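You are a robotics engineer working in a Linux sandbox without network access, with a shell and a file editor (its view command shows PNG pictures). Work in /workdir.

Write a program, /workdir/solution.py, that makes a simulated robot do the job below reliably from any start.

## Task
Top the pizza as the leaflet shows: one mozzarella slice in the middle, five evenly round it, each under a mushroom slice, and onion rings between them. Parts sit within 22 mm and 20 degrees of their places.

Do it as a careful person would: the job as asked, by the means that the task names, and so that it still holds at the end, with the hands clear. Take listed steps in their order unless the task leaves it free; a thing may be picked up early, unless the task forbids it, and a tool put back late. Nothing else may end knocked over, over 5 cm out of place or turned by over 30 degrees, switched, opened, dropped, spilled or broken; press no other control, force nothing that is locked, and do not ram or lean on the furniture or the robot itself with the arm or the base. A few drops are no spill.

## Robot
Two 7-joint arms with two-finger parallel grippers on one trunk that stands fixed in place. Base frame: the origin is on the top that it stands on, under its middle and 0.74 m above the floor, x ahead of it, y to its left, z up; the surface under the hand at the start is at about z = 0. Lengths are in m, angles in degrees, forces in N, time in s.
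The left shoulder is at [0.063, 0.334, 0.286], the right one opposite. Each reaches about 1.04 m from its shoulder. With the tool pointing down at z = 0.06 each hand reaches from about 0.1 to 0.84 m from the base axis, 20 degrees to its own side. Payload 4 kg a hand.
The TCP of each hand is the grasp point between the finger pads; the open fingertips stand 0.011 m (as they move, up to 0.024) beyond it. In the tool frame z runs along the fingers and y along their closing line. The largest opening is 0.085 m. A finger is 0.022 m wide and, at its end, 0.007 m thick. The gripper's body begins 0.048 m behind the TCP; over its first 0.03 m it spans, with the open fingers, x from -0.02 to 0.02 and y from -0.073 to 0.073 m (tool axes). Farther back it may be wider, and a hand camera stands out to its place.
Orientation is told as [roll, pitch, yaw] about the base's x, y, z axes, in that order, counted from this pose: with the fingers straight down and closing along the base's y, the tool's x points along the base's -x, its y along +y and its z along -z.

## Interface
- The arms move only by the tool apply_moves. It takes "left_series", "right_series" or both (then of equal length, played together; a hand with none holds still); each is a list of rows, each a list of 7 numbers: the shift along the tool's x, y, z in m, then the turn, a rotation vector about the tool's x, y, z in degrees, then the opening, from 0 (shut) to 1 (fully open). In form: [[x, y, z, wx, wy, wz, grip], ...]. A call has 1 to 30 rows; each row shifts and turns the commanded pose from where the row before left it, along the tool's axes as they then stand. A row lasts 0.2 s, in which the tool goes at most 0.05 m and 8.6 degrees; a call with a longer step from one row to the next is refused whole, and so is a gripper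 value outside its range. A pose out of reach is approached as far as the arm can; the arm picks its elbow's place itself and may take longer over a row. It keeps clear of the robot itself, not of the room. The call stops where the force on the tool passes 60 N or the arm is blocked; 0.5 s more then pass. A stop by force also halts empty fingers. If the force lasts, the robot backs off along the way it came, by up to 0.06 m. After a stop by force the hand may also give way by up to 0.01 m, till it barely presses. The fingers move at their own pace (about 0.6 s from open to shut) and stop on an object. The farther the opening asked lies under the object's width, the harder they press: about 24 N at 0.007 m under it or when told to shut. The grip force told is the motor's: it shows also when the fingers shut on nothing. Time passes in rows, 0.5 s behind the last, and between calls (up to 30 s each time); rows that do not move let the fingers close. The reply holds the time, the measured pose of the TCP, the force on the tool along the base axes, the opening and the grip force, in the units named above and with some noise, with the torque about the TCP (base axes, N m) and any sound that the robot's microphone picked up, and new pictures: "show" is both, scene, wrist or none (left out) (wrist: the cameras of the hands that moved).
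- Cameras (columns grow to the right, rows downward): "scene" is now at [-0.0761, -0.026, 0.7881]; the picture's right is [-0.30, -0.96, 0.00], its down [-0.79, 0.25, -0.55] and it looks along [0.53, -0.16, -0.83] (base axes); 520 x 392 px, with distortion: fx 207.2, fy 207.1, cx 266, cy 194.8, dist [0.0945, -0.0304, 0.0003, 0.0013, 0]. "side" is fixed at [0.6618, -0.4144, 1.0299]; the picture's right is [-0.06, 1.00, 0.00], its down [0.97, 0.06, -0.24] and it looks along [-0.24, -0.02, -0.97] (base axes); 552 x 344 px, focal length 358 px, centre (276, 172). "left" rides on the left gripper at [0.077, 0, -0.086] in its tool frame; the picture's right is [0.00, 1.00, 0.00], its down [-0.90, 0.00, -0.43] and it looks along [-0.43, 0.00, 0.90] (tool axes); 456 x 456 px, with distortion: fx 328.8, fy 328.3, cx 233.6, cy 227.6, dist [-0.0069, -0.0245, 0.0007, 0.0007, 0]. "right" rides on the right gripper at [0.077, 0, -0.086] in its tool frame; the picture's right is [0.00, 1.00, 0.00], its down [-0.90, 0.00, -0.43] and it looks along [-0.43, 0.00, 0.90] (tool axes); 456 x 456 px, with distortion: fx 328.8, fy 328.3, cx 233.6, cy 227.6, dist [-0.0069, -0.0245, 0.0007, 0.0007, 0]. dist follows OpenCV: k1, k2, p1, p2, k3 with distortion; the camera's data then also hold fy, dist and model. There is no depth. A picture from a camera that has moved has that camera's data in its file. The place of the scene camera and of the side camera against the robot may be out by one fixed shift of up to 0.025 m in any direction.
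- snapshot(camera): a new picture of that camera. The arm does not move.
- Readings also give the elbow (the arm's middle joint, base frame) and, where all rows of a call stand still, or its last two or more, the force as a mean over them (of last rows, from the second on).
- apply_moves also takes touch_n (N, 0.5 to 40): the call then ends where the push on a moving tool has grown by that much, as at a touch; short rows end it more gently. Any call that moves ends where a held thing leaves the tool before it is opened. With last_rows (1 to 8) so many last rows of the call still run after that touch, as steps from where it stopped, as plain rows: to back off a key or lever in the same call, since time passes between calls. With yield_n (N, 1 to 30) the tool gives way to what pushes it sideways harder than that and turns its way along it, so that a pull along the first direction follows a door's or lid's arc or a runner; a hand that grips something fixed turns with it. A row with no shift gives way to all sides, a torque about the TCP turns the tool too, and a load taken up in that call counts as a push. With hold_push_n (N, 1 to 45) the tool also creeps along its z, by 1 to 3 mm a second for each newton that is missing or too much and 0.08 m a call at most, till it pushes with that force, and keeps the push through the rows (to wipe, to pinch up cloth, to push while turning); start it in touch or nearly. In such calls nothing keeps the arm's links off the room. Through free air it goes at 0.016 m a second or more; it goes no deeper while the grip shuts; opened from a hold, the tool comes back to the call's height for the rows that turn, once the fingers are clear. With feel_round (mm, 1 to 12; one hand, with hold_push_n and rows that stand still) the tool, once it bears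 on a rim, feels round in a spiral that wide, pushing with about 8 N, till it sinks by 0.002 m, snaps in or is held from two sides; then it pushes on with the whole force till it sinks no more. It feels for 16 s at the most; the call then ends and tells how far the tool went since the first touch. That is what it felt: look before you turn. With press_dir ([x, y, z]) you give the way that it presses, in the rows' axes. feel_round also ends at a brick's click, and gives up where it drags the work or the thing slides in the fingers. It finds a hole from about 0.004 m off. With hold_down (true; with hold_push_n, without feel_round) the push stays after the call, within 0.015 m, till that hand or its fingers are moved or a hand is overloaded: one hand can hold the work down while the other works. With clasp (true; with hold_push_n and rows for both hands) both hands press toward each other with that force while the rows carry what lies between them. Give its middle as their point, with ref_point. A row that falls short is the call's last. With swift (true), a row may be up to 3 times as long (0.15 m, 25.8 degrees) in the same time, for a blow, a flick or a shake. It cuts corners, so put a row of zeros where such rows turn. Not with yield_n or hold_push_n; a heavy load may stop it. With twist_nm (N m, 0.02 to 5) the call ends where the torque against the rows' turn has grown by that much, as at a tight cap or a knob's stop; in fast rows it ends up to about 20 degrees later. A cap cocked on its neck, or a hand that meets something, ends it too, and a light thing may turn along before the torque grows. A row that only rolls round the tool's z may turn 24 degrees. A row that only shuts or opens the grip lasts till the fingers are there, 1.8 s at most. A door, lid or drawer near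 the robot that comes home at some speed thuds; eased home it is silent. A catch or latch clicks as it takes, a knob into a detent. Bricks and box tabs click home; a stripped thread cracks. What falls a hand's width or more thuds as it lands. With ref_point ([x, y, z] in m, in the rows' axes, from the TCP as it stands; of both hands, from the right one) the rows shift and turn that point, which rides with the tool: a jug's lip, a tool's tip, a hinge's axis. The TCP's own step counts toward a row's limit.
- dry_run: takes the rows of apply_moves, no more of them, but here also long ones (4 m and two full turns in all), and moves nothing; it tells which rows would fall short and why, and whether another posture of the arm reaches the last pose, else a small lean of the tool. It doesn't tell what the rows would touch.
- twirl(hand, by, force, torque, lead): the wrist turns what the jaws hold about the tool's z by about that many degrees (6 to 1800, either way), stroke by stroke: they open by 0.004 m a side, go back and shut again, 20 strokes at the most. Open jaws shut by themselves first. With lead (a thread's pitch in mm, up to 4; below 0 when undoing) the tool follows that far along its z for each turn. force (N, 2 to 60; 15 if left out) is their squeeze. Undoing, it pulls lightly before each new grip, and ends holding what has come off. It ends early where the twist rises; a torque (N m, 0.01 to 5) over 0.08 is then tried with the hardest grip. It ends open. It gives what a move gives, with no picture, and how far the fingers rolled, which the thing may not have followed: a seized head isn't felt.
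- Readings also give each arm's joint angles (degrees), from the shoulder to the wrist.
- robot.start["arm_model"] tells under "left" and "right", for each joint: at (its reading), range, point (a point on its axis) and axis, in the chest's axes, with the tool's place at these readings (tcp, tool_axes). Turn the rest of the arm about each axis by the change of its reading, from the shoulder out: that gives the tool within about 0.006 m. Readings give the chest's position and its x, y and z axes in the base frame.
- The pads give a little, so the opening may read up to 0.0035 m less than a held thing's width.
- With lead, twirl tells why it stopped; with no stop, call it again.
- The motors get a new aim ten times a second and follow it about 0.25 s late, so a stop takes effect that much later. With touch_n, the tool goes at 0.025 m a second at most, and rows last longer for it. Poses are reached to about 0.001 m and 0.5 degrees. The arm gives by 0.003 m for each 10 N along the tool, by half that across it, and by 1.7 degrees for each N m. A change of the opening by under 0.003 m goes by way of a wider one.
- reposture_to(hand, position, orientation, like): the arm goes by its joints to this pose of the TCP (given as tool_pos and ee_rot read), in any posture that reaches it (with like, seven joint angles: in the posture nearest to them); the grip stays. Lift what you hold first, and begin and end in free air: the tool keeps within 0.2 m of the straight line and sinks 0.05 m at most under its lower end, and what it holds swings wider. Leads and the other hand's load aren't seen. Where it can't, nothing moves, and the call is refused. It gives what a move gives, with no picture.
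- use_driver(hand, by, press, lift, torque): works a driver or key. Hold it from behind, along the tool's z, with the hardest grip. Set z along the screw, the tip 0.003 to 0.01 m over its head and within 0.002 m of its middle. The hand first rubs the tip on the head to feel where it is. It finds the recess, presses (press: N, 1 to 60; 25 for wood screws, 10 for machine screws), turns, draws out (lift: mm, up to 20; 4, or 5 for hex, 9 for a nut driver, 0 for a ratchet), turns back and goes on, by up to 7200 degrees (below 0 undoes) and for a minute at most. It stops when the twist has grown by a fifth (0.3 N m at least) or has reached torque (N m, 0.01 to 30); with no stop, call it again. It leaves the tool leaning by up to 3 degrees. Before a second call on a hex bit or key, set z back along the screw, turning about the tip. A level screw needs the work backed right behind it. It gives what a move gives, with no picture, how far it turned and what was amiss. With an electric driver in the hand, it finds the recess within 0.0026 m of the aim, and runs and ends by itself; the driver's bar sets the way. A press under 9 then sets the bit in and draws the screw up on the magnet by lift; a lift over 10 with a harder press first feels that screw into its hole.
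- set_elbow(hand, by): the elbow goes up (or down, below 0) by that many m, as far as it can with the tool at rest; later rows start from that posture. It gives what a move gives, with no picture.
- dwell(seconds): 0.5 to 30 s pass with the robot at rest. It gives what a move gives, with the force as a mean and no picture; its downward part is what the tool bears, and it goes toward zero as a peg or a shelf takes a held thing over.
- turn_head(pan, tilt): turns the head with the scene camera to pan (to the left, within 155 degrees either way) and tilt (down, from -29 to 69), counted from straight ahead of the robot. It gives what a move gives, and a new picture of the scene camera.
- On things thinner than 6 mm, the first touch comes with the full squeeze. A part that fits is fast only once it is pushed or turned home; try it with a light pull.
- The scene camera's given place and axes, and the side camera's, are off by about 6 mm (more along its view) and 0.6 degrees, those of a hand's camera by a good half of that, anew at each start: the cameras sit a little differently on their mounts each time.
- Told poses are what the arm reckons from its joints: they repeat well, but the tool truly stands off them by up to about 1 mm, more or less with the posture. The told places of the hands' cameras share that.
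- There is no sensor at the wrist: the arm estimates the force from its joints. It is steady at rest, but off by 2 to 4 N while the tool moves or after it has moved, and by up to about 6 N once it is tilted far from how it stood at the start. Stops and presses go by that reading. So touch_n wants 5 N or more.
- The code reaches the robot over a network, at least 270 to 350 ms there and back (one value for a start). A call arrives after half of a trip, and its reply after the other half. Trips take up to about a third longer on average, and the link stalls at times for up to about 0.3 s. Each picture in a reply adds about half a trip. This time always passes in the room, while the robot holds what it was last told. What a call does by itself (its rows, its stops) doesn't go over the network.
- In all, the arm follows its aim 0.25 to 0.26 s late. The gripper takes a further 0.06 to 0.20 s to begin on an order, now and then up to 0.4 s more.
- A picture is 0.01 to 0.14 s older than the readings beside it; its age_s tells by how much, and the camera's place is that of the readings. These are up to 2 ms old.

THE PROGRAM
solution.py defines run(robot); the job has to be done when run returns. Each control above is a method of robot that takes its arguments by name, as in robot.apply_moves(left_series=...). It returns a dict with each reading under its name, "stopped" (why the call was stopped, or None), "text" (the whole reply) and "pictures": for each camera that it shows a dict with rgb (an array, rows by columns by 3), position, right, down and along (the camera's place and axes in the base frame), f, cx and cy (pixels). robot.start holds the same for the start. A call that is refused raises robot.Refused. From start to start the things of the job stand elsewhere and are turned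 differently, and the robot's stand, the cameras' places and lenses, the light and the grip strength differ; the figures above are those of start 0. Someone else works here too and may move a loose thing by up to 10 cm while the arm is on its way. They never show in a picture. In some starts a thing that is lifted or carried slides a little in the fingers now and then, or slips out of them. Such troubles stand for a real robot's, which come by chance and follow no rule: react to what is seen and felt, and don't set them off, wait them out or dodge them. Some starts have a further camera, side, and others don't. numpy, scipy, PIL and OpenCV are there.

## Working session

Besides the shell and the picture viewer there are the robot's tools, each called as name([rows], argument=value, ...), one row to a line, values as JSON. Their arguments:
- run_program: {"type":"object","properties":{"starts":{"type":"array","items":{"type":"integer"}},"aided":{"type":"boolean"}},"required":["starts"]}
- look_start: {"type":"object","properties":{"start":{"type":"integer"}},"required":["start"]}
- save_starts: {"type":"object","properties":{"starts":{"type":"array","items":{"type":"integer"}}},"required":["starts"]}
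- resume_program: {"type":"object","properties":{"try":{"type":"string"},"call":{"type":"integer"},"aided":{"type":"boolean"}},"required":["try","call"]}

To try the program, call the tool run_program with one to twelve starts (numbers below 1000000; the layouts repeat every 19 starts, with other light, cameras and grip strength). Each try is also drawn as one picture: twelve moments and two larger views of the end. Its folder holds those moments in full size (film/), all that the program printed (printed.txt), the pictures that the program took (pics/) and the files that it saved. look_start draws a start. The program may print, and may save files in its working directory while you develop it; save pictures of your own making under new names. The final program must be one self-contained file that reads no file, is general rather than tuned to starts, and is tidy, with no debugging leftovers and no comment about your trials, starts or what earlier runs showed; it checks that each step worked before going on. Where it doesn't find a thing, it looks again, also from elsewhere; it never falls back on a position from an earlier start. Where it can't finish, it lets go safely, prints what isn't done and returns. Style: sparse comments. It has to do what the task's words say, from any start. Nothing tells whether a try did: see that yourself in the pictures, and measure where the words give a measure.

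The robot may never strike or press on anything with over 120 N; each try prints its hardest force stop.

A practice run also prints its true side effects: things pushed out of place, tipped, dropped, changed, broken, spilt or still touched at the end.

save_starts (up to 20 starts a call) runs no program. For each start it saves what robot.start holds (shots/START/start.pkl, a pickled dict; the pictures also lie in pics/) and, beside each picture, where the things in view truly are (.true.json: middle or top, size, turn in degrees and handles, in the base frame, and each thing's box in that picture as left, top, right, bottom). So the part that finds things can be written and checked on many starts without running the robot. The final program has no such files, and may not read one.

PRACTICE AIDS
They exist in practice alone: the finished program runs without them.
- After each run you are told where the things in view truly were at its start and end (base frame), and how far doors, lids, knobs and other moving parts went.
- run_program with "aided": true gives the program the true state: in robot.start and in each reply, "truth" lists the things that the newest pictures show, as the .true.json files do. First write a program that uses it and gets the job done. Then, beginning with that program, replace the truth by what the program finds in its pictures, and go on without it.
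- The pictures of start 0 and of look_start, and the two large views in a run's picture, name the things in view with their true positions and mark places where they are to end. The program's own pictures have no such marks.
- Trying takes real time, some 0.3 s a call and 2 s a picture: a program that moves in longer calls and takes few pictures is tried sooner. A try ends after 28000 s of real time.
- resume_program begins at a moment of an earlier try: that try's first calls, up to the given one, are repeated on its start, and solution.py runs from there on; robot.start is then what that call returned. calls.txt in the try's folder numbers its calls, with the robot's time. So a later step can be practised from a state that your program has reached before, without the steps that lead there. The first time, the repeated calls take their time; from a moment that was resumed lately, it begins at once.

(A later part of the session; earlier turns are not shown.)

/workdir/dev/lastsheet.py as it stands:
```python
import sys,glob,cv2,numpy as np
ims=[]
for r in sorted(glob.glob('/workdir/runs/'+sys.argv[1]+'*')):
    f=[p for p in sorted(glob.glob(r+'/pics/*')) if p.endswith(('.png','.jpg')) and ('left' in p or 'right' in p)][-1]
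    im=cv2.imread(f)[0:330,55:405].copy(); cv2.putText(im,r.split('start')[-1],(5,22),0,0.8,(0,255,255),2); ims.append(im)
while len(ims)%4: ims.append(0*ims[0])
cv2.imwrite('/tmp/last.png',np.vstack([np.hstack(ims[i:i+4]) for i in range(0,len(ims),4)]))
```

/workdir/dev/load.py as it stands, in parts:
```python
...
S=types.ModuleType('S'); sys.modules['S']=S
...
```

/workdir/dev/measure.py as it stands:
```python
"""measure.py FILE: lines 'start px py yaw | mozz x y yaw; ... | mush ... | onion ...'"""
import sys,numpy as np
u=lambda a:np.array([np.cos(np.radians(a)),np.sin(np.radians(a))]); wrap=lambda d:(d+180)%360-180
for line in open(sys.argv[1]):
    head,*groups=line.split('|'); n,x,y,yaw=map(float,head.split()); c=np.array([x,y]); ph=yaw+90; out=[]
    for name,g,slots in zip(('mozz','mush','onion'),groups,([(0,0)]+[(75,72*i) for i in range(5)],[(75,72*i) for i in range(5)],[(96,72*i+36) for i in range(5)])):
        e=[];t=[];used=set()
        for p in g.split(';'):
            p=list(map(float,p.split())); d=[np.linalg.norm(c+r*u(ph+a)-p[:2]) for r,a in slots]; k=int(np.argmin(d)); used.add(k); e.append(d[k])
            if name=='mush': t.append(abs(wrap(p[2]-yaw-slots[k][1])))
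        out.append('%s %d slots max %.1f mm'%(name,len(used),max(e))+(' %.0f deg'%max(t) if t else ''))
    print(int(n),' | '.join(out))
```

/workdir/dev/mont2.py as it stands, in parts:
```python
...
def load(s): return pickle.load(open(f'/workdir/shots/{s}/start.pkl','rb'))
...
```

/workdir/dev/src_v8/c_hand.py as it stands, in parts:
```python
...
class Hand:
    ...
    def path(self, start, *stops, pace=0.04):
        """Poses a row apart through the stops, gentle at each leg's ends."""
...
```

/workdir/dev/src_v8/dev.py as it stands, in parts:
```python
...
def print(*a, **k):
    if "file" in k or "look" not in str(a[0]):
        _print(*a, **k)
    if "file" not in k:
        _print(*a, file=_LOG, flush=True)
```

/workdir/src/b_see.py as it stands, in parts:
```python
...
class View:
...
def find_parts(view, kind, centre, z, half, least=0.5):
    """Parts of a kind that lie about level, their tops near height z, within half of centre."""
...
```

View /tmp/last.png

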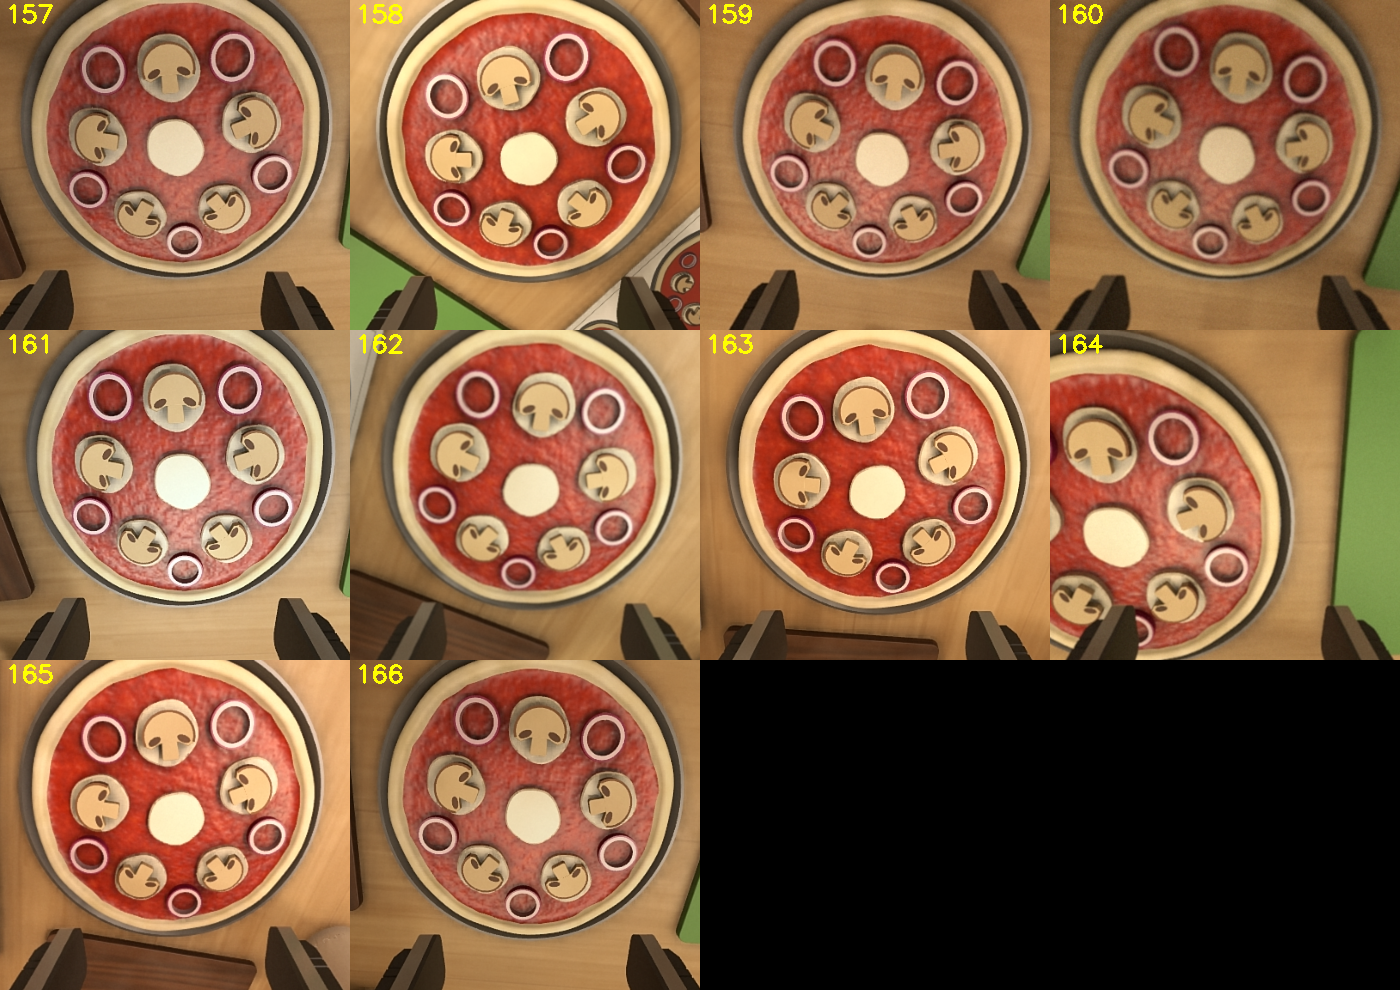

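View /workdir/runs/048_start164/film.png

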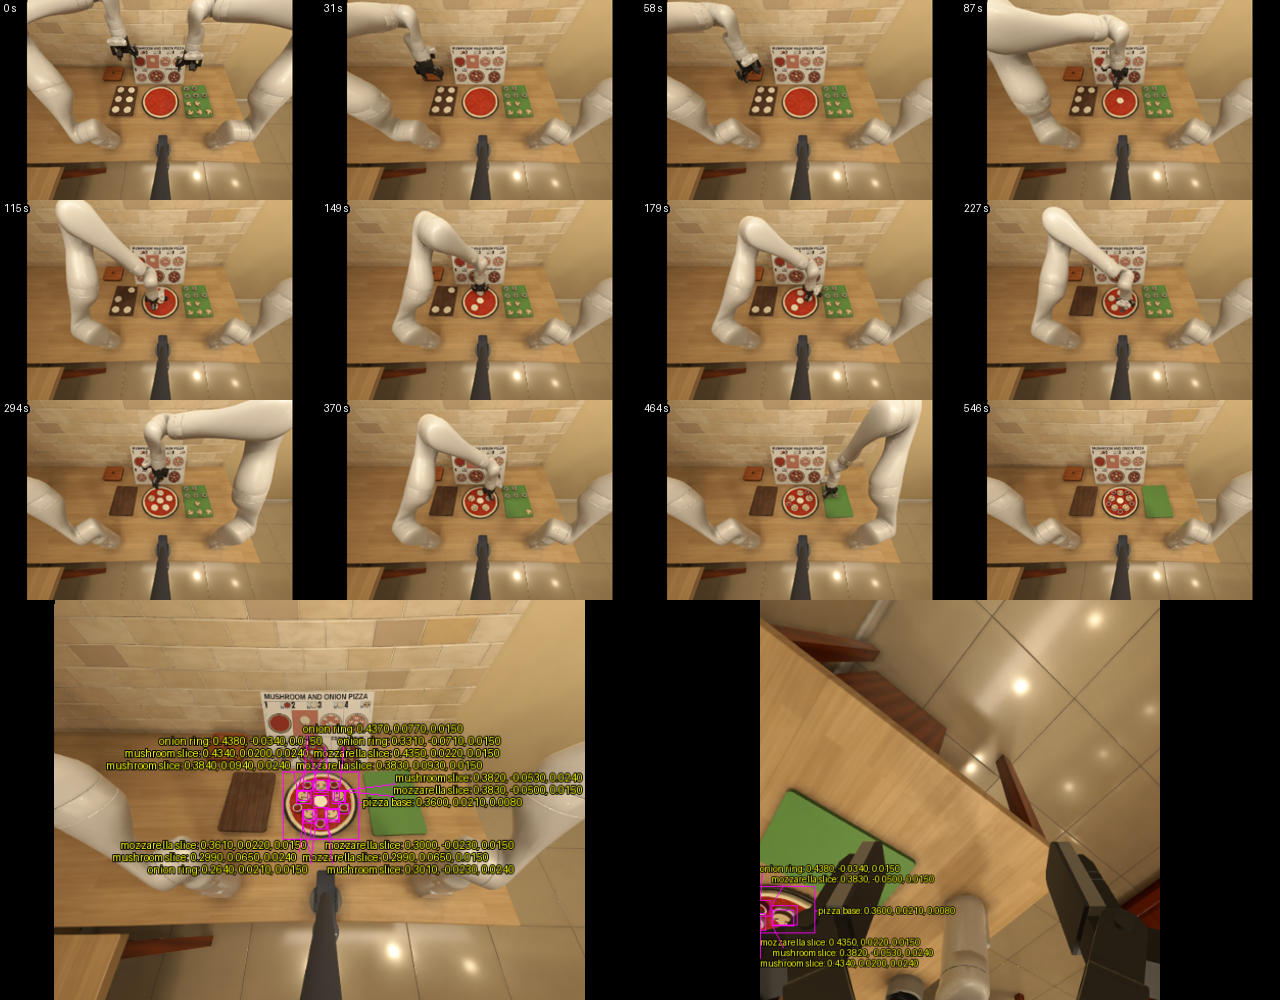

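run_program(starts=[148,149,150,151,152,153,154,155,156])

```text
start 148: the program ran to its end; ended at 557 s after 229 calls; force stops 0; side effects: none; picture: runs/049_start148/film.png
truly, at the start (base frame, m): pizza base middle [0.344, 0.027, 0.008], turned -94.0 degrees; mozzarella slice middle [0.248, 0.343, 0.017], turned 117.0 degrees; mozzarella slice middle [0.258, 0.256, 0.017], turned -176.0 degrees; mozzarella slice middle [0.337, 0.354, 0.017], turned -109.0 degrees; mozzarella slice middle [0.347, 0.266, 0.017], turned -42.0 degrees; mozzarella slice middle [0.426, 0.364, 0.017], turned 25.0 degrees; mozzarella slice middle [0.436, 0.277, 0.017], turned 92.0 degrees; mushroom slice middle [0.263, -0.182, 0.017], turned 110.0 degrees; mushroom slice middle [0.262, -0.249, 0.017], turned 177.0 degrees; mushroom slice middle [0.262, -0.318, 0.017], turned -116.0 degrees; mushroom slice middle [0.334, -0.182, 0.017], turned -49.0 degrees; mushroom slice middle [0.334, -0.25, 0.017], turned 18.0 degrees; onion ring middle [0.406, -0.182, 0.017], turned 110.0 degrees; onion ring middle [0.406, -0.25, 0.017], turned 177.0 degrees; onion ring middle [0.406, -0.318, 0.017], turned -116.0 degrees; onion ring middle [0.478, -0.182, 0.017], turned -49.0 degrees
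truly, at the end (base frame, m): pizza base middle [0.344, 0.027, 0.008], turned -94.0 degrees; mozzarella slice middle [0.28, -0.015, 0.015], turned -93.0 degrees; mozzarella slice middle [0.366, 0.099, 0.015], turned -91.0 degrees; mozzarella slice middle [0.419, 0.027, 0.015], turned -92.0 degrees; mozzarella slice middle [0.343, 0.027, 0.015], turned -89.0 degrees; mozzarella slice middle [0.283, 0.072, 0.015], turned -86.0 degrees; mozzarella slice middle [0.366, -0.044, 0.015], turned -92.0 degrees; mushroom slice middle [0.281, -0.018, 0.024], turned 126.0 degrees; mushroom slice middle [0.366, -0.043, 0.024], turned -163.0 degrees; mushroom slice middle [0.419, 0.027, 0.024], turned -91.0 degrees; mushroom slice middle [0.367, 0.097, 0.024], turned -18.0 degrees; mushroom slice middle [0.283, 0.071, 0.024], turned 53.0 degrees; onion ring middle [0.247, 0.027, 0.015], turned 157.0 degrees; onion ring middle [0.314, 0.118, 0.015], turned -151.0 degrees; onion ring middle [0.419, -0.03, 0.015], turned -78.0 degrees; onion ring middle [0.421, 0.082, 0.015], turned 18.0 degrees
The mozzarella slice was not found as expected; looking again.
The mushroom slice slipped out of the fingers; looking for it.
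The pizza is topped.

start 149: the program ran to its end; ended at 489 s after 203 calls; force stops 0; side effects: none; picture: runs/049_start149/film.png
truly, at the start (base frame, m): pizza base middle [0.37, 0.03, 0.008], turned -90.0 degrees; mozzarella slice middle [0.242, 0.348, 0.017], turned 115.0 degrees; mozzarella slice middle [0.25, 0.261, 0.017], turned -178.0 degrees; mozzarella slice middle [0.331, 0.356, 0.017], turned -111.0 degrees; mozzarella slice middle [0.339, 0.269, 0.017], turned -44.0 degrees; mozzarella slice middle [0.421, 0.364, 0.017], turned 23.0 degrees; mozzarella slice middle [0.429, 0.277, 0.017], turned 90.0 degrees; mushroom slice middle [0.255, -0.2, 0.017], turned 113.0 degrees; mushroom slice middle [0.257, -0.268, 0.017], turned 180.0 degrees; mushroom slice middle [0.26, -0.336, 0.017], turned -113.0 degrees; mushroom slice middle [0.326, -0.198, 0.017], turned -46.0 degrees; mushroom slice middle [0.329, -0.266, 0.017], turned 21.0 degrees; onion ring middle [0.398, -0.194, 0.017], turned 113.0 degrees; onion ring middle [0.401, -0.262, 0.017], turned 180.0 degrees; onion ring middle [0.404, -0.33, 0.017], turned -113.0 degrees; onion ring middle [0.47, -0.191, 0.017], turned -46.0 degrees
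truly, at the end (base frame, m): pizza base middle [0.37, 0.03, 0.008], turned -90.0 degrees; mozzarella slice middle [0.445, 0.03, 0.015], turned -92.0 degrees; mozzarella slice middle [0.31, 0.076, 0.015], turned -91.0 degrees; mozzarella slice middle [0.395, 0.101, 0.015], turned -87.0 degrees; mozzarella slice middle [0.371, 0.03, 0.015], turned -90.0 degrees; mozzarella slice middle [0.393, -0.04, 0.015], turned -88.0 degrees; mozzarella slice middle [0.31, -0.012, 0.015], turned -91.0 degrees; mushroom slice middle [0.309, -0.012, 0.024], turned 125.0 degrees; mushroom slice middle [0.391, -0.041, 0.024], turned -161.0 degrees; mushroom slice middle [0.445, 0.03, 0.024], turned -89.0 degrees; mushroom slice middle [0.393, 0.103, 0.024], turned -19.0 degrees; mushroom slice middle [0.311, 0.074, 0.024], turned 53.0 degrees; onion ring middle [0.449, 0.085, 0.015], turned 132.0 degrees; onion ring middle [0.274, 0.03, 0.015], turned 179.0 degrees; onion ring middle [0.448, -0.026, 0.015], turned -75.0 degrees; onion ring middle [0.34, -0.062, 0.015], turned -35.0 degrees
The pizza is topped.

start 150: the program ran to its end; ended at 604 s after 294 calls; force stops 0; side effects: none; picture: runs/049_start150/film.png
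truly, at the start (base frame, m): pizza base middle [0.346, 0.027, 0.008], turned -88.0 degrees; mozzarella slice middle [0.278, 0.362, 0.017], turned 102.0 degrees; mozzarella slice middle [0.266, 0.275, 0.017], turned 169.0 degrees; mozzarella slice middle [0.367, 0.35, 0.017], turned -124.0 degrees; mozzarella slice middle [0.355, 0.263, 0.017], turned -57.0 degrees; mozzarella slice middle [0.457, 0.338, 0.017], turned 10.0 degrees; mozzarella slice middle [0.445, 0.251, 0.017], turned 77.0 degrees; mushroom slice middle [0.257, -0.198, 0.017], turned 110.0 degrees; mushroom slice middle [0.257, -0.265, 0.017], turned 177.0 degrees; mushroom slice middle [0.257, -0.334, 0.017], turned -116.0 degrees; mushroom slice middle [0.328, -0.198, 0.017], turned -49.0 degrees; mushroom slice middle [0.329, -0.266, 0.017], turned 18.0 degrees; onion ring middle [0.4, -0.197, 0.017], turned 110.0 degrees; onion ring middle [0.401, -0.265, 0.017], turned 177.0 degrees; onion ring middle [0.401, -0.333, 0.017], turned -116.0 degrees; onion ring middle [0.472, -0.196, 0.017], turned -49.0 degrees
truly, at the end (base frame, m): pizza base middle [0.346, 0.027, 0.008], turned -88.0 degrees; mozzarella slice middle [0.371, -0.045, 0.015], turned -90.0 degrees; mozzarella slice middle [0.37, 0.099, 0.015], turned -92.0 degrees; mozzarella slice middle [0.422, 0.027, 0.015], turned -90.0 degrees; mozzarella slice middle [0.346, 0.028, 0.015], turned -92.0 degrees; mozzarella slice middle [0.287, 0.073, 0.015], turned -92.0 degrees; mozzarella slice middle [0.288, -0.015, 0.015], turned -92.0 degrees; mushroom slice middle [0.286, -0.018, 0.024], turned 126.0 degrees; mushroom slice middle [0.368, -0.045, 0.024], turned -163.0 degrees; mushroom slice middle [0.422, 0.026, 0.024],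 turned -91.0 degrees; mushroom slice middle [0.371, 0.099, 0.024], turned -18.0 degrees; mushroom slice middle [0.287, 0.071, 0.024], turned 54.0 degrees; onion ring middle [0.252, 0.029, 0.015], turned 156.0 degrees; onion ring middle [0.424, -0.029, 0.015], turned -161.0 degrees; onion ring middle [0.423, 0.084, 0.015], turned -18.0 degrees; onion ring middle [0.316, 0.118, 0.015], turned -1.0 degrees
The mozzarella slice was not found as expected; looking again.
The mozzarella slice was not found as expected; looking again.
The pizza is topped.

start 151: the program ran to its end; ended at 500 s after 215 calls; force stops 0; side effects: none; picture: runs/049_start151/film.png
truly, at the start (base frame, m): pizza base middle [0.345, 0.034, 0.008], turned -89.0 degrees; mozzarella slice middle [0.285, 0.346, 0.017], turned 111.0 degrees; mozzarella slice middle [0.288, 0.258, 0.017], turned 178.0 degrees; mozzarella slice middle [0.375, 0.348, 0.017], turned -115.0 degrees; mozzarella slice middle [0.378, 0.26, 0.017], turned -48.0 degrees; mozzarella slice middle [0.481, 0.348, 0.017], turned 154.0 degrees; mozzarella slice middle [0.468, 0.262, 0.017], turned 86.0 degrees; mushroom slice middle [0.263, -0.182, 0.017], turned 110.0 degrees; mushroom slice middle [0.262, -0.249, 0.017], turned 177.0 degrees; mushroom slice middle [0.262, -0.318, 0.017], turned -116.0 degrees; mushroom slice middle [0.334, -0.182, 0.017], turned -49.0 degrees; mushroom slice middle [0.334, -0.25, 0.017], turned 18.0 degrees; onion ring middle [0.406, -0.182, 0.017], turned 110.0 degrees; onion ring middle [0.406, -0.25, 0.017], turned 177.0 degrees; onion ring middle [0.406, -0.318, 0.017], turned -116.0 degrees; onion ring middle [0.478, -0.182, 0.017], turned -49.0 degrees
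truly, at the end (base frame, m): pizza base middle [0.345, 0.034, 0.008], turned -89.0 degrees; mozzarella slice middle [0.281, -0.009, 0.015], turned -91.0 degrees; mozzarella slice middle [0.367, 0.105, 0.015], turned -89.0 degrees; mozzarella slice middle [0.284, 0.078, 0.015], turned -88.0 degrees; mozzarella slice middle [0.341, 0.034, 0.015], turned 57.0 degrees; mozzarella slice middle [0.42, 0.034, 0.015], turned -90.0 degrees; mozzarella slice middle [0.367, -0.038, 0.015], turned -87.0 degrees; mushroom slice middle [0.283, -0.01, 0.024], turned 125.0 degrees; mushroom slice middle [0.367, -0.038, 0.024], turned -163.0 degrees; mushroom slice middle [0.418, 0.033, 0.024], turned -91.0 degrees; mushroom slice middle [0.368, 0.105, 0.024], turned -19.0 degrees; mushroom slice middle [0.284, 0.078, 0.024], turned 53.0 degrees; onion ring middle [0.422, 0.089, 0.015], turned 130.0 degrees; onion ring middle [0.315, -0.058, 0.015], turned -170.0 degrees; onion ring middle [0.248, 0.033, 0.015], turned -55.0 degrees; onion ring middle [0.422, -0.023, 0.015], turned -41.0 degrees
The mozzarella slice slipped out of the fingers; looking for it.
The pizza is topped.

start 152: the program ran to its end; ended at 466 s after 198 calls; force stops 0; side effects: none; picture: runs/049_start152/film.png
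truly, at the start (base frame, m): pizza base middle [0.487, -0.336, 0.008], turned -43.0 degrees; mozzarella slice middle [0.207, -0.161, 0.017], turned 154.0 degrees; mozzarella slice middle [0.268, -0.224, 0.017], turned -139.0 degrees; mozzarella slice middle [0.271, -0.098, 0.017], turned -72.0 degrees; mozzarella slice middle [0.333, -0.161, 0.017], turned -5.0 degrees; mozzarella slice middle [0.336, -0.035, 0.017], turned 62.0 degrees; mozzarella slice middle [0.397, -0.098, 0.017], turned 129.0 degrees; mushroom slice middle [0.569, -0.559, 0.017], turned 157.0 degrees; mushroom slice middle [0.618, -0.606, 0.017], turned -136.0 degrees; mushroom slice middle [0.667, -0.653, 0.017], turned -69.0 degrees; mushroom slice middle [0.618, -0.508, 0.017], turned -2.0 degrees; mushroom slice middle [0.668, -0.554, 0.017], turned 65.0 degrees; onion ring middle [0.668, -0.455, 0.017], turned 157.0 degrees; onion ring middle [0.717, -0.501, 0.017], turned -136.0 degrees; onion ring middle [0.767, -0.548, 0.017], turned -69.0 degrees; onion ring middle [0.717, -0.402, 0.017], turned -2.0 degrees
truly, at the end (base frame, m): pizza base middle [0.487, -0.336, 0.008], turned -43.0 degrees; mozzarella slice middle [0.476, -0.41, 0.015], turned -47.0 degrees; mozzarella slice middle [0.455, -0.27, 0.015], turned -43.0 degrees; mozzarella slice middle [0.541, -0.283, 0.015], turned -44.0 degrees; mozzarella slice middle [0.488, -0.335, 0.015], turned -46.0 degrees; mozzarella slice middle [0.414, -0.347, 0.015], turned -45.0 degrees; mozzarella slice middle [0.554, -0.37, 0.015], turned -48.0 degrees; mushroom slice middle [0.475, -0.41, 0.024], turned 171.0 degrees; mushroom slice middle [0.553, -0.37, 0.024], turned -117.0 degrees; mushroom slice middle [0.541, -0.283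, 0.024], turned -45.0 degrees; mushroom slice middle [0.454, -0.269, 0.024], turned 27.0 degrees; mushroom slice middle [0.413, -0.348, 0.024], turned 99.0 degrees; onion ring middle [0.531, -0.422, 0.015], turned 170.0 degrees; onion ring middle [0.402, -0.292, 0.015], turned -88.0 degrees; onion ring middle [0.502, -0.241, 0.015], turned -63.0 degrees; onion ring middle [0.581, -0.322, 0.015], turned 6.0 degrees
The pizza is topped.

start 153: the program ran to its end; ended at 555 s after 279 calls; force stops 0; side effects: none; picture: runs/049_start153/film.png
truly, at the start (base frame, m): pizza base middle [0.346, 0.039, 0.008], turned -88.0 degrees; mozzarella slice middle [0.272, 0.363, 0.017], turned 107.0 degrees; mozzarella slice middle [0.267, 0.275, 0.017], turned 174.0 degrees; mozzarella slice middle [0.362, 0.357, 0.017], turned -119.0 degrees; mozzarella slice middle [0.357, 0.269, 0.017], turned -52.0 degrees; mozzarella slice middle [0.452, 0.352, 0.017], turned 15.0 degrees; mozzarella slice middle [0.446, 0.264, 0.017], turned 82.0 degrees; mushroom slice middle [0.263, -0.182, 0.017], turned 110.0 degrees; mushroom slice middle [0.262, -0.249, 0.017], turned 177.0 degrees; mushroom slice middle [0.262, -0.318, 0.017], turned -116.0 degrees; mushroom slice middle [0.334, -0.182, 0.017], turned -49.0 degrees; mushroom slice middle [0.334, -0.25, 0.017], turned 18.0 degrees; onion ring middle [0.406, -0.182, 0.017], turned 110.0 degrees; onion ring middle [0.406, -0.25, 0.017], turned 177.0 degrees; onion ring middle [0.406, -0.318, 0.017], turned -116.0 degrees; onion ring middle [0.478, -0.182, 0.017], turned -49.0 degrees
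truly, at the end (base frame, m): pizza base middle [0.346, 0.039, 0.008], turned -88.0 degrees; mozzarella slice middle [0.283, -0.003, 0.015], turned -95.0 degrees; mozzarella slice middle [0.369, 0.111, 0.015], turned -91.0 degrees; mozzarella slice middle [0.421, 0.04, 0.015], turned -86.0 degrees; mozzarella slice middle [0.346, 0.039, 0.015], turned -89.0 degrees; mozzarella slice middle [0.285, 0.084, 0.015], turned -91.0 degrees; mozzarella slice middle [0.369, -0.033, 0.015], turned -90.0 degrees; mushroom slice middle [0.285, -0.005, 0.024], turned 126.0 degrees; mushroom slice middle [0.368, -0.032, 0.024], turned -161.0 degrees; mushroom slice middle [0.422, 0.039, 0.024], turned -90.0 degrees; mushroom slice middle [0.369, 0.11, 0.024], turned -18.0 degrees; mushroom slice middle [0.286, 0.083, 0.024], turned 55.0 degrees; onion ring middle [0.424, 0.095, 0.015], turned 130.0 degrees; onion ring middle [0.316, -0.051, 0.015], turned -170.0 degrees; onion ring middle [0.249, 0.039, 0.015], turned -54.0 degrees; onion ring middle [0.423, -0.018, 0.015], turned -40.0 degrees
The pizza is topped.

start 154: the program ran to its end; ended at 518 s after 213 calls; force stops 0; side effects: none; picture: runs/049_start154/film.png
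truly, at the start (base frame, m): pizza base middle [0.365, 0.029, 0.008], turned -89.0 degrees; mozzarella slice middle [0.253, 0.335, 0.017], turned 110.0 degrees; mozzarella slice middle [0.254, 0.247, 0.017], turned 177.0 degrees; mozzarella slice middle [0.343, 0.336, 0.017], turned -116.0 degrees; mozzarella slice middle [0.344, 0.248, 0.017], turned -49.0 degrees; mozzarella slice middle [0.433, 0.337, 0.017], turned 18.0 degrees; mozzarella slice middle [0.434, 0.249, 0.017], turned 85.0 degrees; mushroom slice middle [0.264, -0.18, 0.017], turned 110.0 degrees; mushroom slice middle [0.264, -0.248, 0.017], turned 177.0 degrees; mushroom slice middle [0.263, -0.316, 0.017], turned -116.0 degrees; mushroom slice middle [0.335, -0.181, 0.017], turned -49.0 degrees; mushroom slice middle [0.336, -0.249, 0.017], turned 18.0 degrees; onion ring middle [0.408, -0.181, 0.017], turned 110.0 degrees; onion ring middle [0.407, -0.249, 0.017], turned 177.0 degrees; onion ring middle [0.407, -0.317, 0.017], turned -116.0 degrees; onion ring middle [0.48, -0.181, 0.017], turned -49.0 degrees
truly, at the end (base frame, m): pizza base middle [0.365, 0.029, 0.008], turned -89.0 degrees; mozzarella slice middle [0.386, -0.041, 0.015], turned -94.0 degrees; mozzarella slice middle [0.389, 0.099, 0.015], turned -90.0 degrees; mozzarella slice middle [0.439, 0.028, 0.015], turned -92.0 degrees; mozzarella slice middle [0.365, 0.028, 0.015], turned -93.0 degrees; mozzarella slice middle [0.305, 0.074, 0.015], turned -86.0 degrees; mozzarella slice middle [0.304, -0.015, 0.015], turned -94.0 degrees; mushroom slice middle [0.304, -0.014, 0.024], turned 125.0 degrees; mushroom slice middle [0.387, -0.04, 0.024], turned -163.0 degrees; mushroom slice middle [0.44, 0.029, 0.024],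 turned -91.0 degrees; mushroom slice middle [0.389, 0.101, 0.024], turned -19.0 degrees; mushroom slice middle [0.305, 0.073, 0.024], turned 53.0 degrees; onion ring middle [0.443, 0.084, 0.015], turned 129.0 degrees; onion ring middle [0.334, -0.062, 0.015], turned -171.0 degrees; onion ring middle [0.269, 0.029, 0.015], turned -55.0 degrees; onion ring middle [0.442, -0.028, 0.015], turned -41.0 degrees
The mozzarella slice was not found as expected; looking again.
The mozzarella slice was not found as expected; looking again.
The pizza is topped.

start 155: the program ran to its end; ended at 467 s after 197 calls; force stops 0; side effects: none; picture: runs/049_start155/film.png
truly, at the start (base frame, m): pizza base middle [0.399, -0.246, 0.008], turned -45.0 degrees; mozzarella slice middle [0.126, -0.087, 0.017], turned 157.0 degrees; mozzarella slice middle [0.19, -0.147, 0.017], turned -136.0 degrees; mozzarella slice middle [0.188, -0.021, 0.017], turned -69.0 degrees; mozzarella slice middle [0.251, -0.082, 0.017], turned -2.0 degrees; mozzarella slice middle [0.249, 0.044, 0.017], turned 65.0 degrees; mozzarella slice middle [0.313, -0.016, 0.017], turned 132.0 degrees; mushroom slice middle [0.491, -0.473, 0.017], turned 155.0 degrees; mushroom slice middle [0.538, -0.521, 0.017], turned -138.0 degrees; mushroom slice middle [0.586, -0.57, 0.017], turned -71.0 degrees; mushroom slice middle [0.542, -0.423, 0.017], turned -4.0 degrees; mushroom slice middle [0.59, -0.471, 0.017], turned 63.0 degrees; onion ring middle [0.593, -0.372, 0.017], turned 155.0 degrees; onion ring middle [0.641, -0.42, 0.017], turned -138.0 degrees; onion ring middle [0.689, -0.468, 0.017], turned -71.0 degrees; onion ring middle [0.643, -0.321, 0.017], turned -4.0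 degrees
truly, at the end (base frame, m): pizza base middle [0.399, -0.246, 0.008], turned -45.0 degrees; mozzarella slice middle [0.387, -0.321, 0.015], turned -43.0 degrees; mozzarella slice middle [0.363, -0.181, 0.015], turned -42.0 degrees; mozzarella slice middle [0.451, -0.192, 0.015], turned -41.0 degrees; mozzarella slice middle [0.398, -0.247, 0.015], turned -44.0 degrees; mozzarella slice middle [0.326, -0.257, 0.015], turned -42.0 degrees; mozzarella slice middle [0.466, -0.278, 0.015], turned -48.0 degrees; mushroom slice middle [0.388, -0.32, 0.024], turned 174.0 degrees; mushroom slice middle [0.466, -0.279, 0.024], turned -116.0 degrees; mushroom slice middle [0.451, -0.192, 0.024], turned -45.0 degrees; mushroom slice middle [0.365, -0.179, 0.024], turned 28.0 degrees; mushroom slice middle [0.324, -0.258, 0.024], turned 100.0 degrees; onion ring middle [0.414, -0.152, 0.015], turned 175.0 degrees; onion ring middle [0.313, -0.202, 0.015], turned -89.0 degrees; onion ring middle [0.445, -0.331, 0.015], turned -58.0 degrees; onion ring middle [0.494, -0.23, 0.015], turned 22.0 degrees
The mushroom slice was not found as expected; looking again.
The pizza is topped.

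start 156: the program ran to its end; ended at 458 s after 196 calls; force stops 0; side effects: none; picture: runs/049_start156/film.png
truly, at the start (base frame, m): pizza base middle [0.417, -0.247, 0.008], turned -45.0 degrees; mozzarella slice middle [0.117, -0.116, 0.017], turned 159.0 degrees; mozzarella slice middle [0.183, -0.174, 0.017], turned -134.0 degrees; mozzarella slice middle [0.177, -0.048, 0.017], turned -67.0 degrees; mozzarella slice middle [0.243, -0.106, 0.017], turned 0.0 degrees; mozzarella slice middle [0.236, 0.019, 0.017], turned 67.0 degrees; mozzarella slice middle [0.302, -0.039, 0.017], turned 134.0 degrees; mushroom slice middle [0.491, -0.473, 0.017], turned 155.0 degrees; mushroom slice middle [0.538, -0.521, 0.017], turned -138.0 degrees; mushroom slice middle [0.586, -0.57, 0.017], turned -71.0 degrees; mushroom slice middle [0.542, -0.423, 0.017], turned -4.0 degrees; mushroom slice middle [0.59, -0.471, 0.017], turned 63.0 degrees; onion ring middle [0.593, -0.372, 0.017], turned 155.0 degrees; onion ring middle [0.641, -0.42, 0.017], turned -138.0 degrees; onion ring middle [0.689, -0.468, 0.017], turned -71.0 degrees; onion ring middle [0.643, -0.321, 0.017], turned -4.0 degrees
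truly, at the end (base frame, m): pizza base middle [0.417, -0.247, 0.008], turned -45.0 degrees; mozzarella slice middle [0.406, -0.321, 0.015], turned -45.0 degrees; mozzarella slice middle [0.384, -0.181, 0.015], turned -41.0 degrees; mozzarella slice middle [0.47, -0.195, 0.015], turned -43.0 degrees; mozzarella slice middle [0.416, -0.248, 0.015], turned -47.0 degrees; mozzarella slice middle [0.342, -0.258, 0.015], turned -45.0 degrees; mozzarella slice middle [0.483, -0.281, 0.015], turned -48.0 degrees; mushroom slice middle [0.405, -0.322, 0.024], turned 171.0 degrees; mushroom slice middle [0.483, -0.282, 0.024], turned -117.0 degrees; mushroom slice middle [0.469, -0.194, 0.024], turned -45.0 degrees; mushroom slice middle [0.384, -0.181, 0.024], turned 27.0 degrees; mushroom slice middle [0.343, -0.26, 0.024], turned 99.0 degrees; onion ring middle [0.433, -0.153, 0.015], turned 174.0 degrees; onion ring middle [0.461, -0.333, 0.015], turned -125.0 degrees; onion ring middle [0.332, -0.204, 0.015], turned -23.0 degrees; onion ring middle [0.512, -0.234, 0.015], turned -9.0 degrees
The pizza is topped.
```

```bash
cd /workdir && cat > dev/end049.txt <<'E'
148 344 27 -94 | 280 -15;366 99;419 27;343 27;283 72;366 -44 | 281 -18 126;366 -43 -163;419 27 -91;367 97 -18;283 71 53 | 247 27;314 118;419 -30;421 82
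149 370 30 -90 | 445 30;310 76;395 101;371 30;393 -40;310 -12 | 309 -12 125;391 -41 -161;445 30 -89;393 103 -19;311 74 53 | 449 85;274 30;448 -26;340 -62
150 346 27 -88 | 371 -45;370 99;422 27;346 28;287 73;288 -15 | 286 -18 126;368 -45 -163;422 26 -91;371 99 -18;287 71 54 | 252 29;424 -29;423 84;316 118
151 345 34 -89 | 281 -9;367 105;284 78;341 34;420 34;367 -38 | 283 -10 125;367 -38 -163;418 33 -91;368 105 -19;284 78 53 | 422 89;315 -58;248 33;422 -23
152 487 -336 -43 | 476 -410;455 -270;541 -283;488 -335;414 -347;554 -370 | 475 -410 171;553 -370 -117;541 -283 -45;454 -269 27;413 -348 99 | 531 -422;402 -292;502 -241;581 -322
153 346 39 -88 | 283 -3;369 111;421 40;346 39;285 84;369 -33 | 285 -5 126;368 -32 -161;422 39 -90;369 110 -18;286 83 55 | 424 95;316 -51;249 39;423 -18
154 365 29 -89 | 386 -41;389 99;439 28;365 28;305 74;304 -15 | 304 -14 125;387 -40 -163;440 29 -91;389 101 -19;305 73 53 | 443 84;334 -62;269 29;442 -28
155 399 -246 -45 | 387 -321;363 -181;451 -192;398 -247;326 -257;466 -278 | 388 -320 174;466 -279 -116;451 -192 -45;365 -179 28;324 -258 100 | 414 -152;313 -202;445 -331;494 -230
156 417 -247 -45 | 406 -321;384 -181;470 -195;416 -248;342 -258;483 -281 | 405 -322 171;483 -282 -117;469 -194 -45;384 -181 27;343 -260 99 | 433 -153;461 -333;332 -204;512 -234
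E
python3 dev/measure.py dev/end049.txt; python3 dev/lastsheet.py 049; python3 - <<'E'
import glob
from PIL import Image, ImageDraw
fs=sorted(glob.glob('/workdir/runs/049_start151/pics/*_left.png'))[1:16]
W=Image.new('RGB',(5*360,3*360))
for i,f in enumerate(fs):
    im=Image.open(f).convert('RGB').resize((360,360)); ImageDraw.Draw(im).text((4,4),f[-12:-9],fill='yellow'); W.paste(im,(i%5*360,i//5*360))
W.save('/tmp/m151.png')
E
```

```text
148 mozz 6 slots max 6.6 mm | mush 5 slots max 5.5 mm 4 deg | onion 4 slots max 7.1 mm
149 mozz 6 slots max 2.2 mm | mush 5 slots max 2.2 mm 1 deg | onion 4 slots max 2.0 mm
150 mozz 6 slots max 5.2 mm | mush 5 slots max 4.3 mm 3 deg | onion 4 slots max 5.7 mm
151 mozz 6 slots max 4.6 mm | mush 5 slots max 3.0 mm 2 deg | onion 4 slots max 2.8 mm
152 mozz 6 slots max 4.4 mm | mush 5 slots max 3.6 mm 2 deg | onion 4 slots max 4.3 mm
153 mozz 6 slots max 5.7 mm | mush 5 slots max 3.7 mm 2 deg | onion 4 slots max 4.2 mm
154 mozz 6 slots max 3.5 mm | mush 5 slots max 3.1 mm 2 deg | onion 4 slots max 3.1 mm
155 mozz 6 slots max 2.7 mm | mush 5 slots max 1.4 mm 3 deg | onion 4 slots max 2.5 mm
156 mozz 6 slots max 1.4 mm | mush 5 slots max 1.3 mm 0 deg | onion 4 slots max 2.0 mm
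```

View /tmp/last.png

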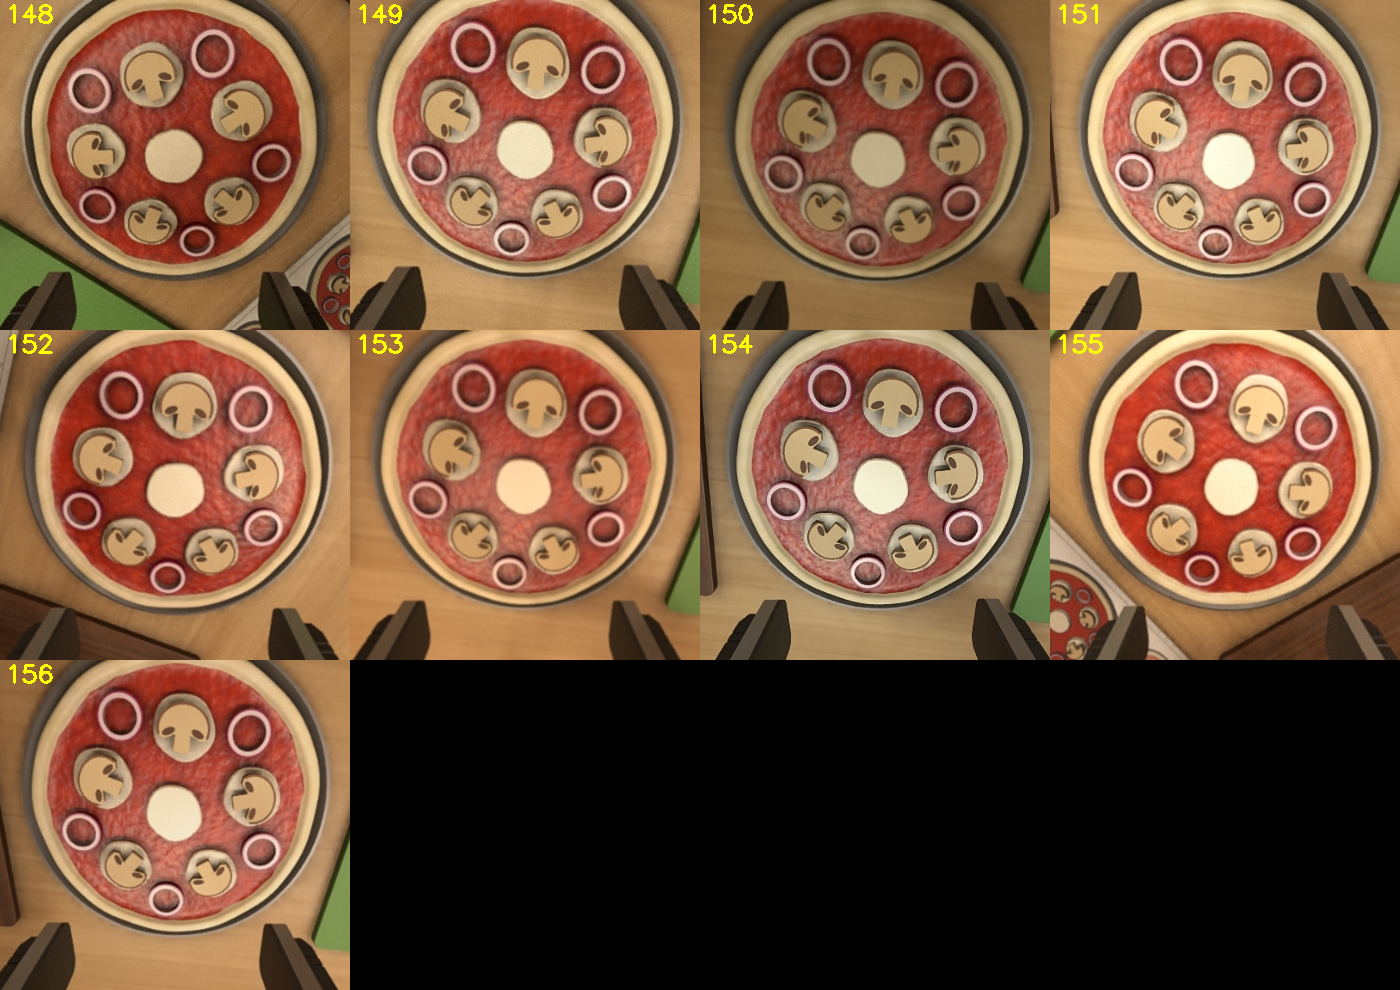

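View /tmp/m151.png

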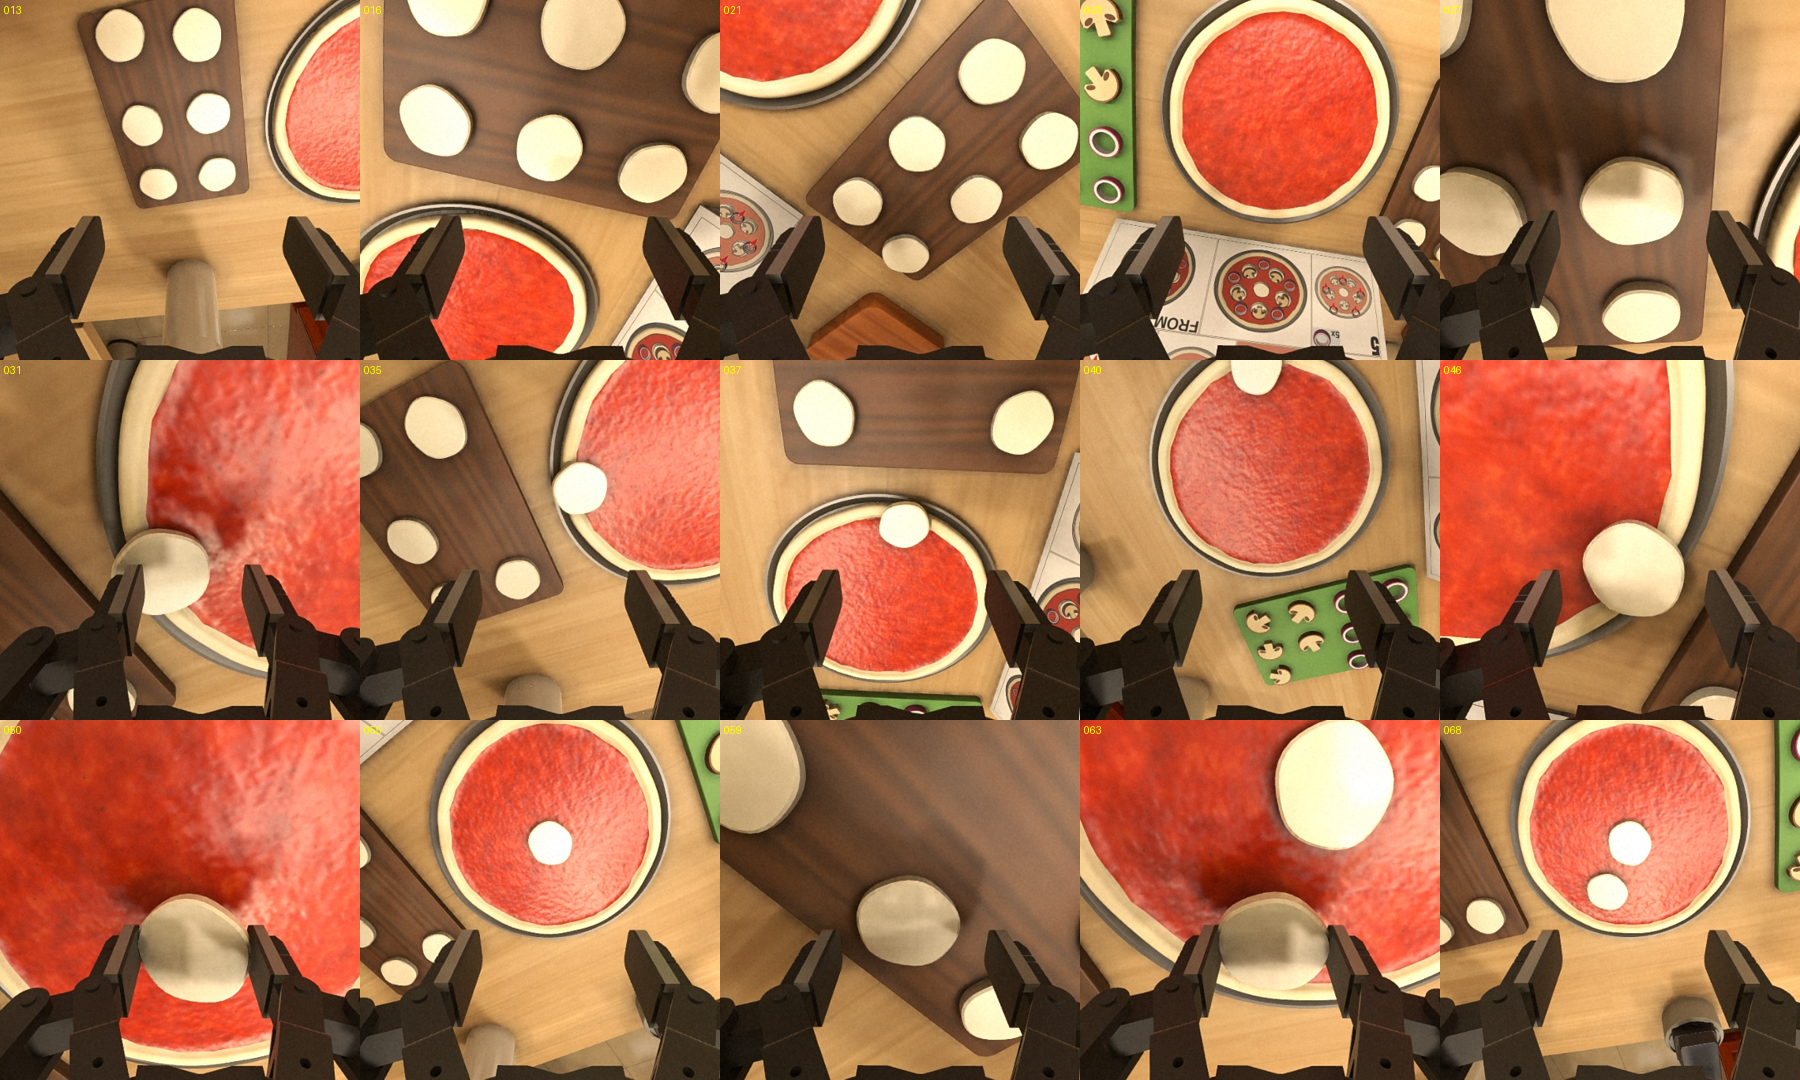

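```bash
cd /workdir && cat src/x_misread.py src/dev.py; mkdir -p dev/src_v9 && cp src/*.py dev/src_v9/; cat > /tmp/rep3.py <<'E'
import sys,glob,os,json; sys.path.insert(0,'/workdir/dev')
from load import *
from PIL import Image
for n,c in (('055',[.341,.034,.02]),('068',[.341,.034,.02])):
    f=f'/workdir/runs/049_start151/pics/{n}_left.json'
    j=json.load(open(f)); j['rgb']=np.array(Image.open(f[:-4]+'png').convert('RGB'))
    v=S.View(j); print(n,[((p.top*1000).round(),round(p.yaw),round(p.score,2)) for p in S.find_parts(v,S.CHEESE,np.array(c),.023,.1)])
E
python3 /tmp/rep3.py
```

```text
_note = Job.note


def _misread(self, *a, **k):
    out = _note(self, *a, **k)
    for i, part in enumerate(self.parts):
        if part.kind is CHEESE and not self.on_pizza(part) and not hasattr(part, "spoilt") and not part.reread:
            part.axes = part.axes @ turn(UP * (150, -150, 65)[i % 3])
            part.spoilt = True
    return out


Job.note = _misread


_LOG = open("log.txt", "w")
_KEPT = []


def LOG(*a):
    print(*a, file=_LOG, flush=True)


def KEEP(hand, picture):
    _KEPT.append(dict(picture, tool=(hand.pose.position, hand.pose.axes), mount=hand.mount.copy(), side=hand.side, width=hand.width, truth=hand.reply.get("truth")))
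    LOG("PIC", len(_KEPT) - 1)


def FINISH(job):
    import pickle
    pickle.dump(_KEPT, open("kept.pkl", "wb"))


_print = print


def print(*a, **k):
    if "file" in k or "look" not in str(a[0]):
        _print(*a, **k)
    if "file" not in k:
        _print(*a, file=_LOG, flush=True)
055 [(array([342.,  27.,  23.]), 57, 0.92)]
068 [(array([344.,  28.,  23.]), 57, 0.91), (array([287.,  71.,  23.]), -87, 0.91)]
```

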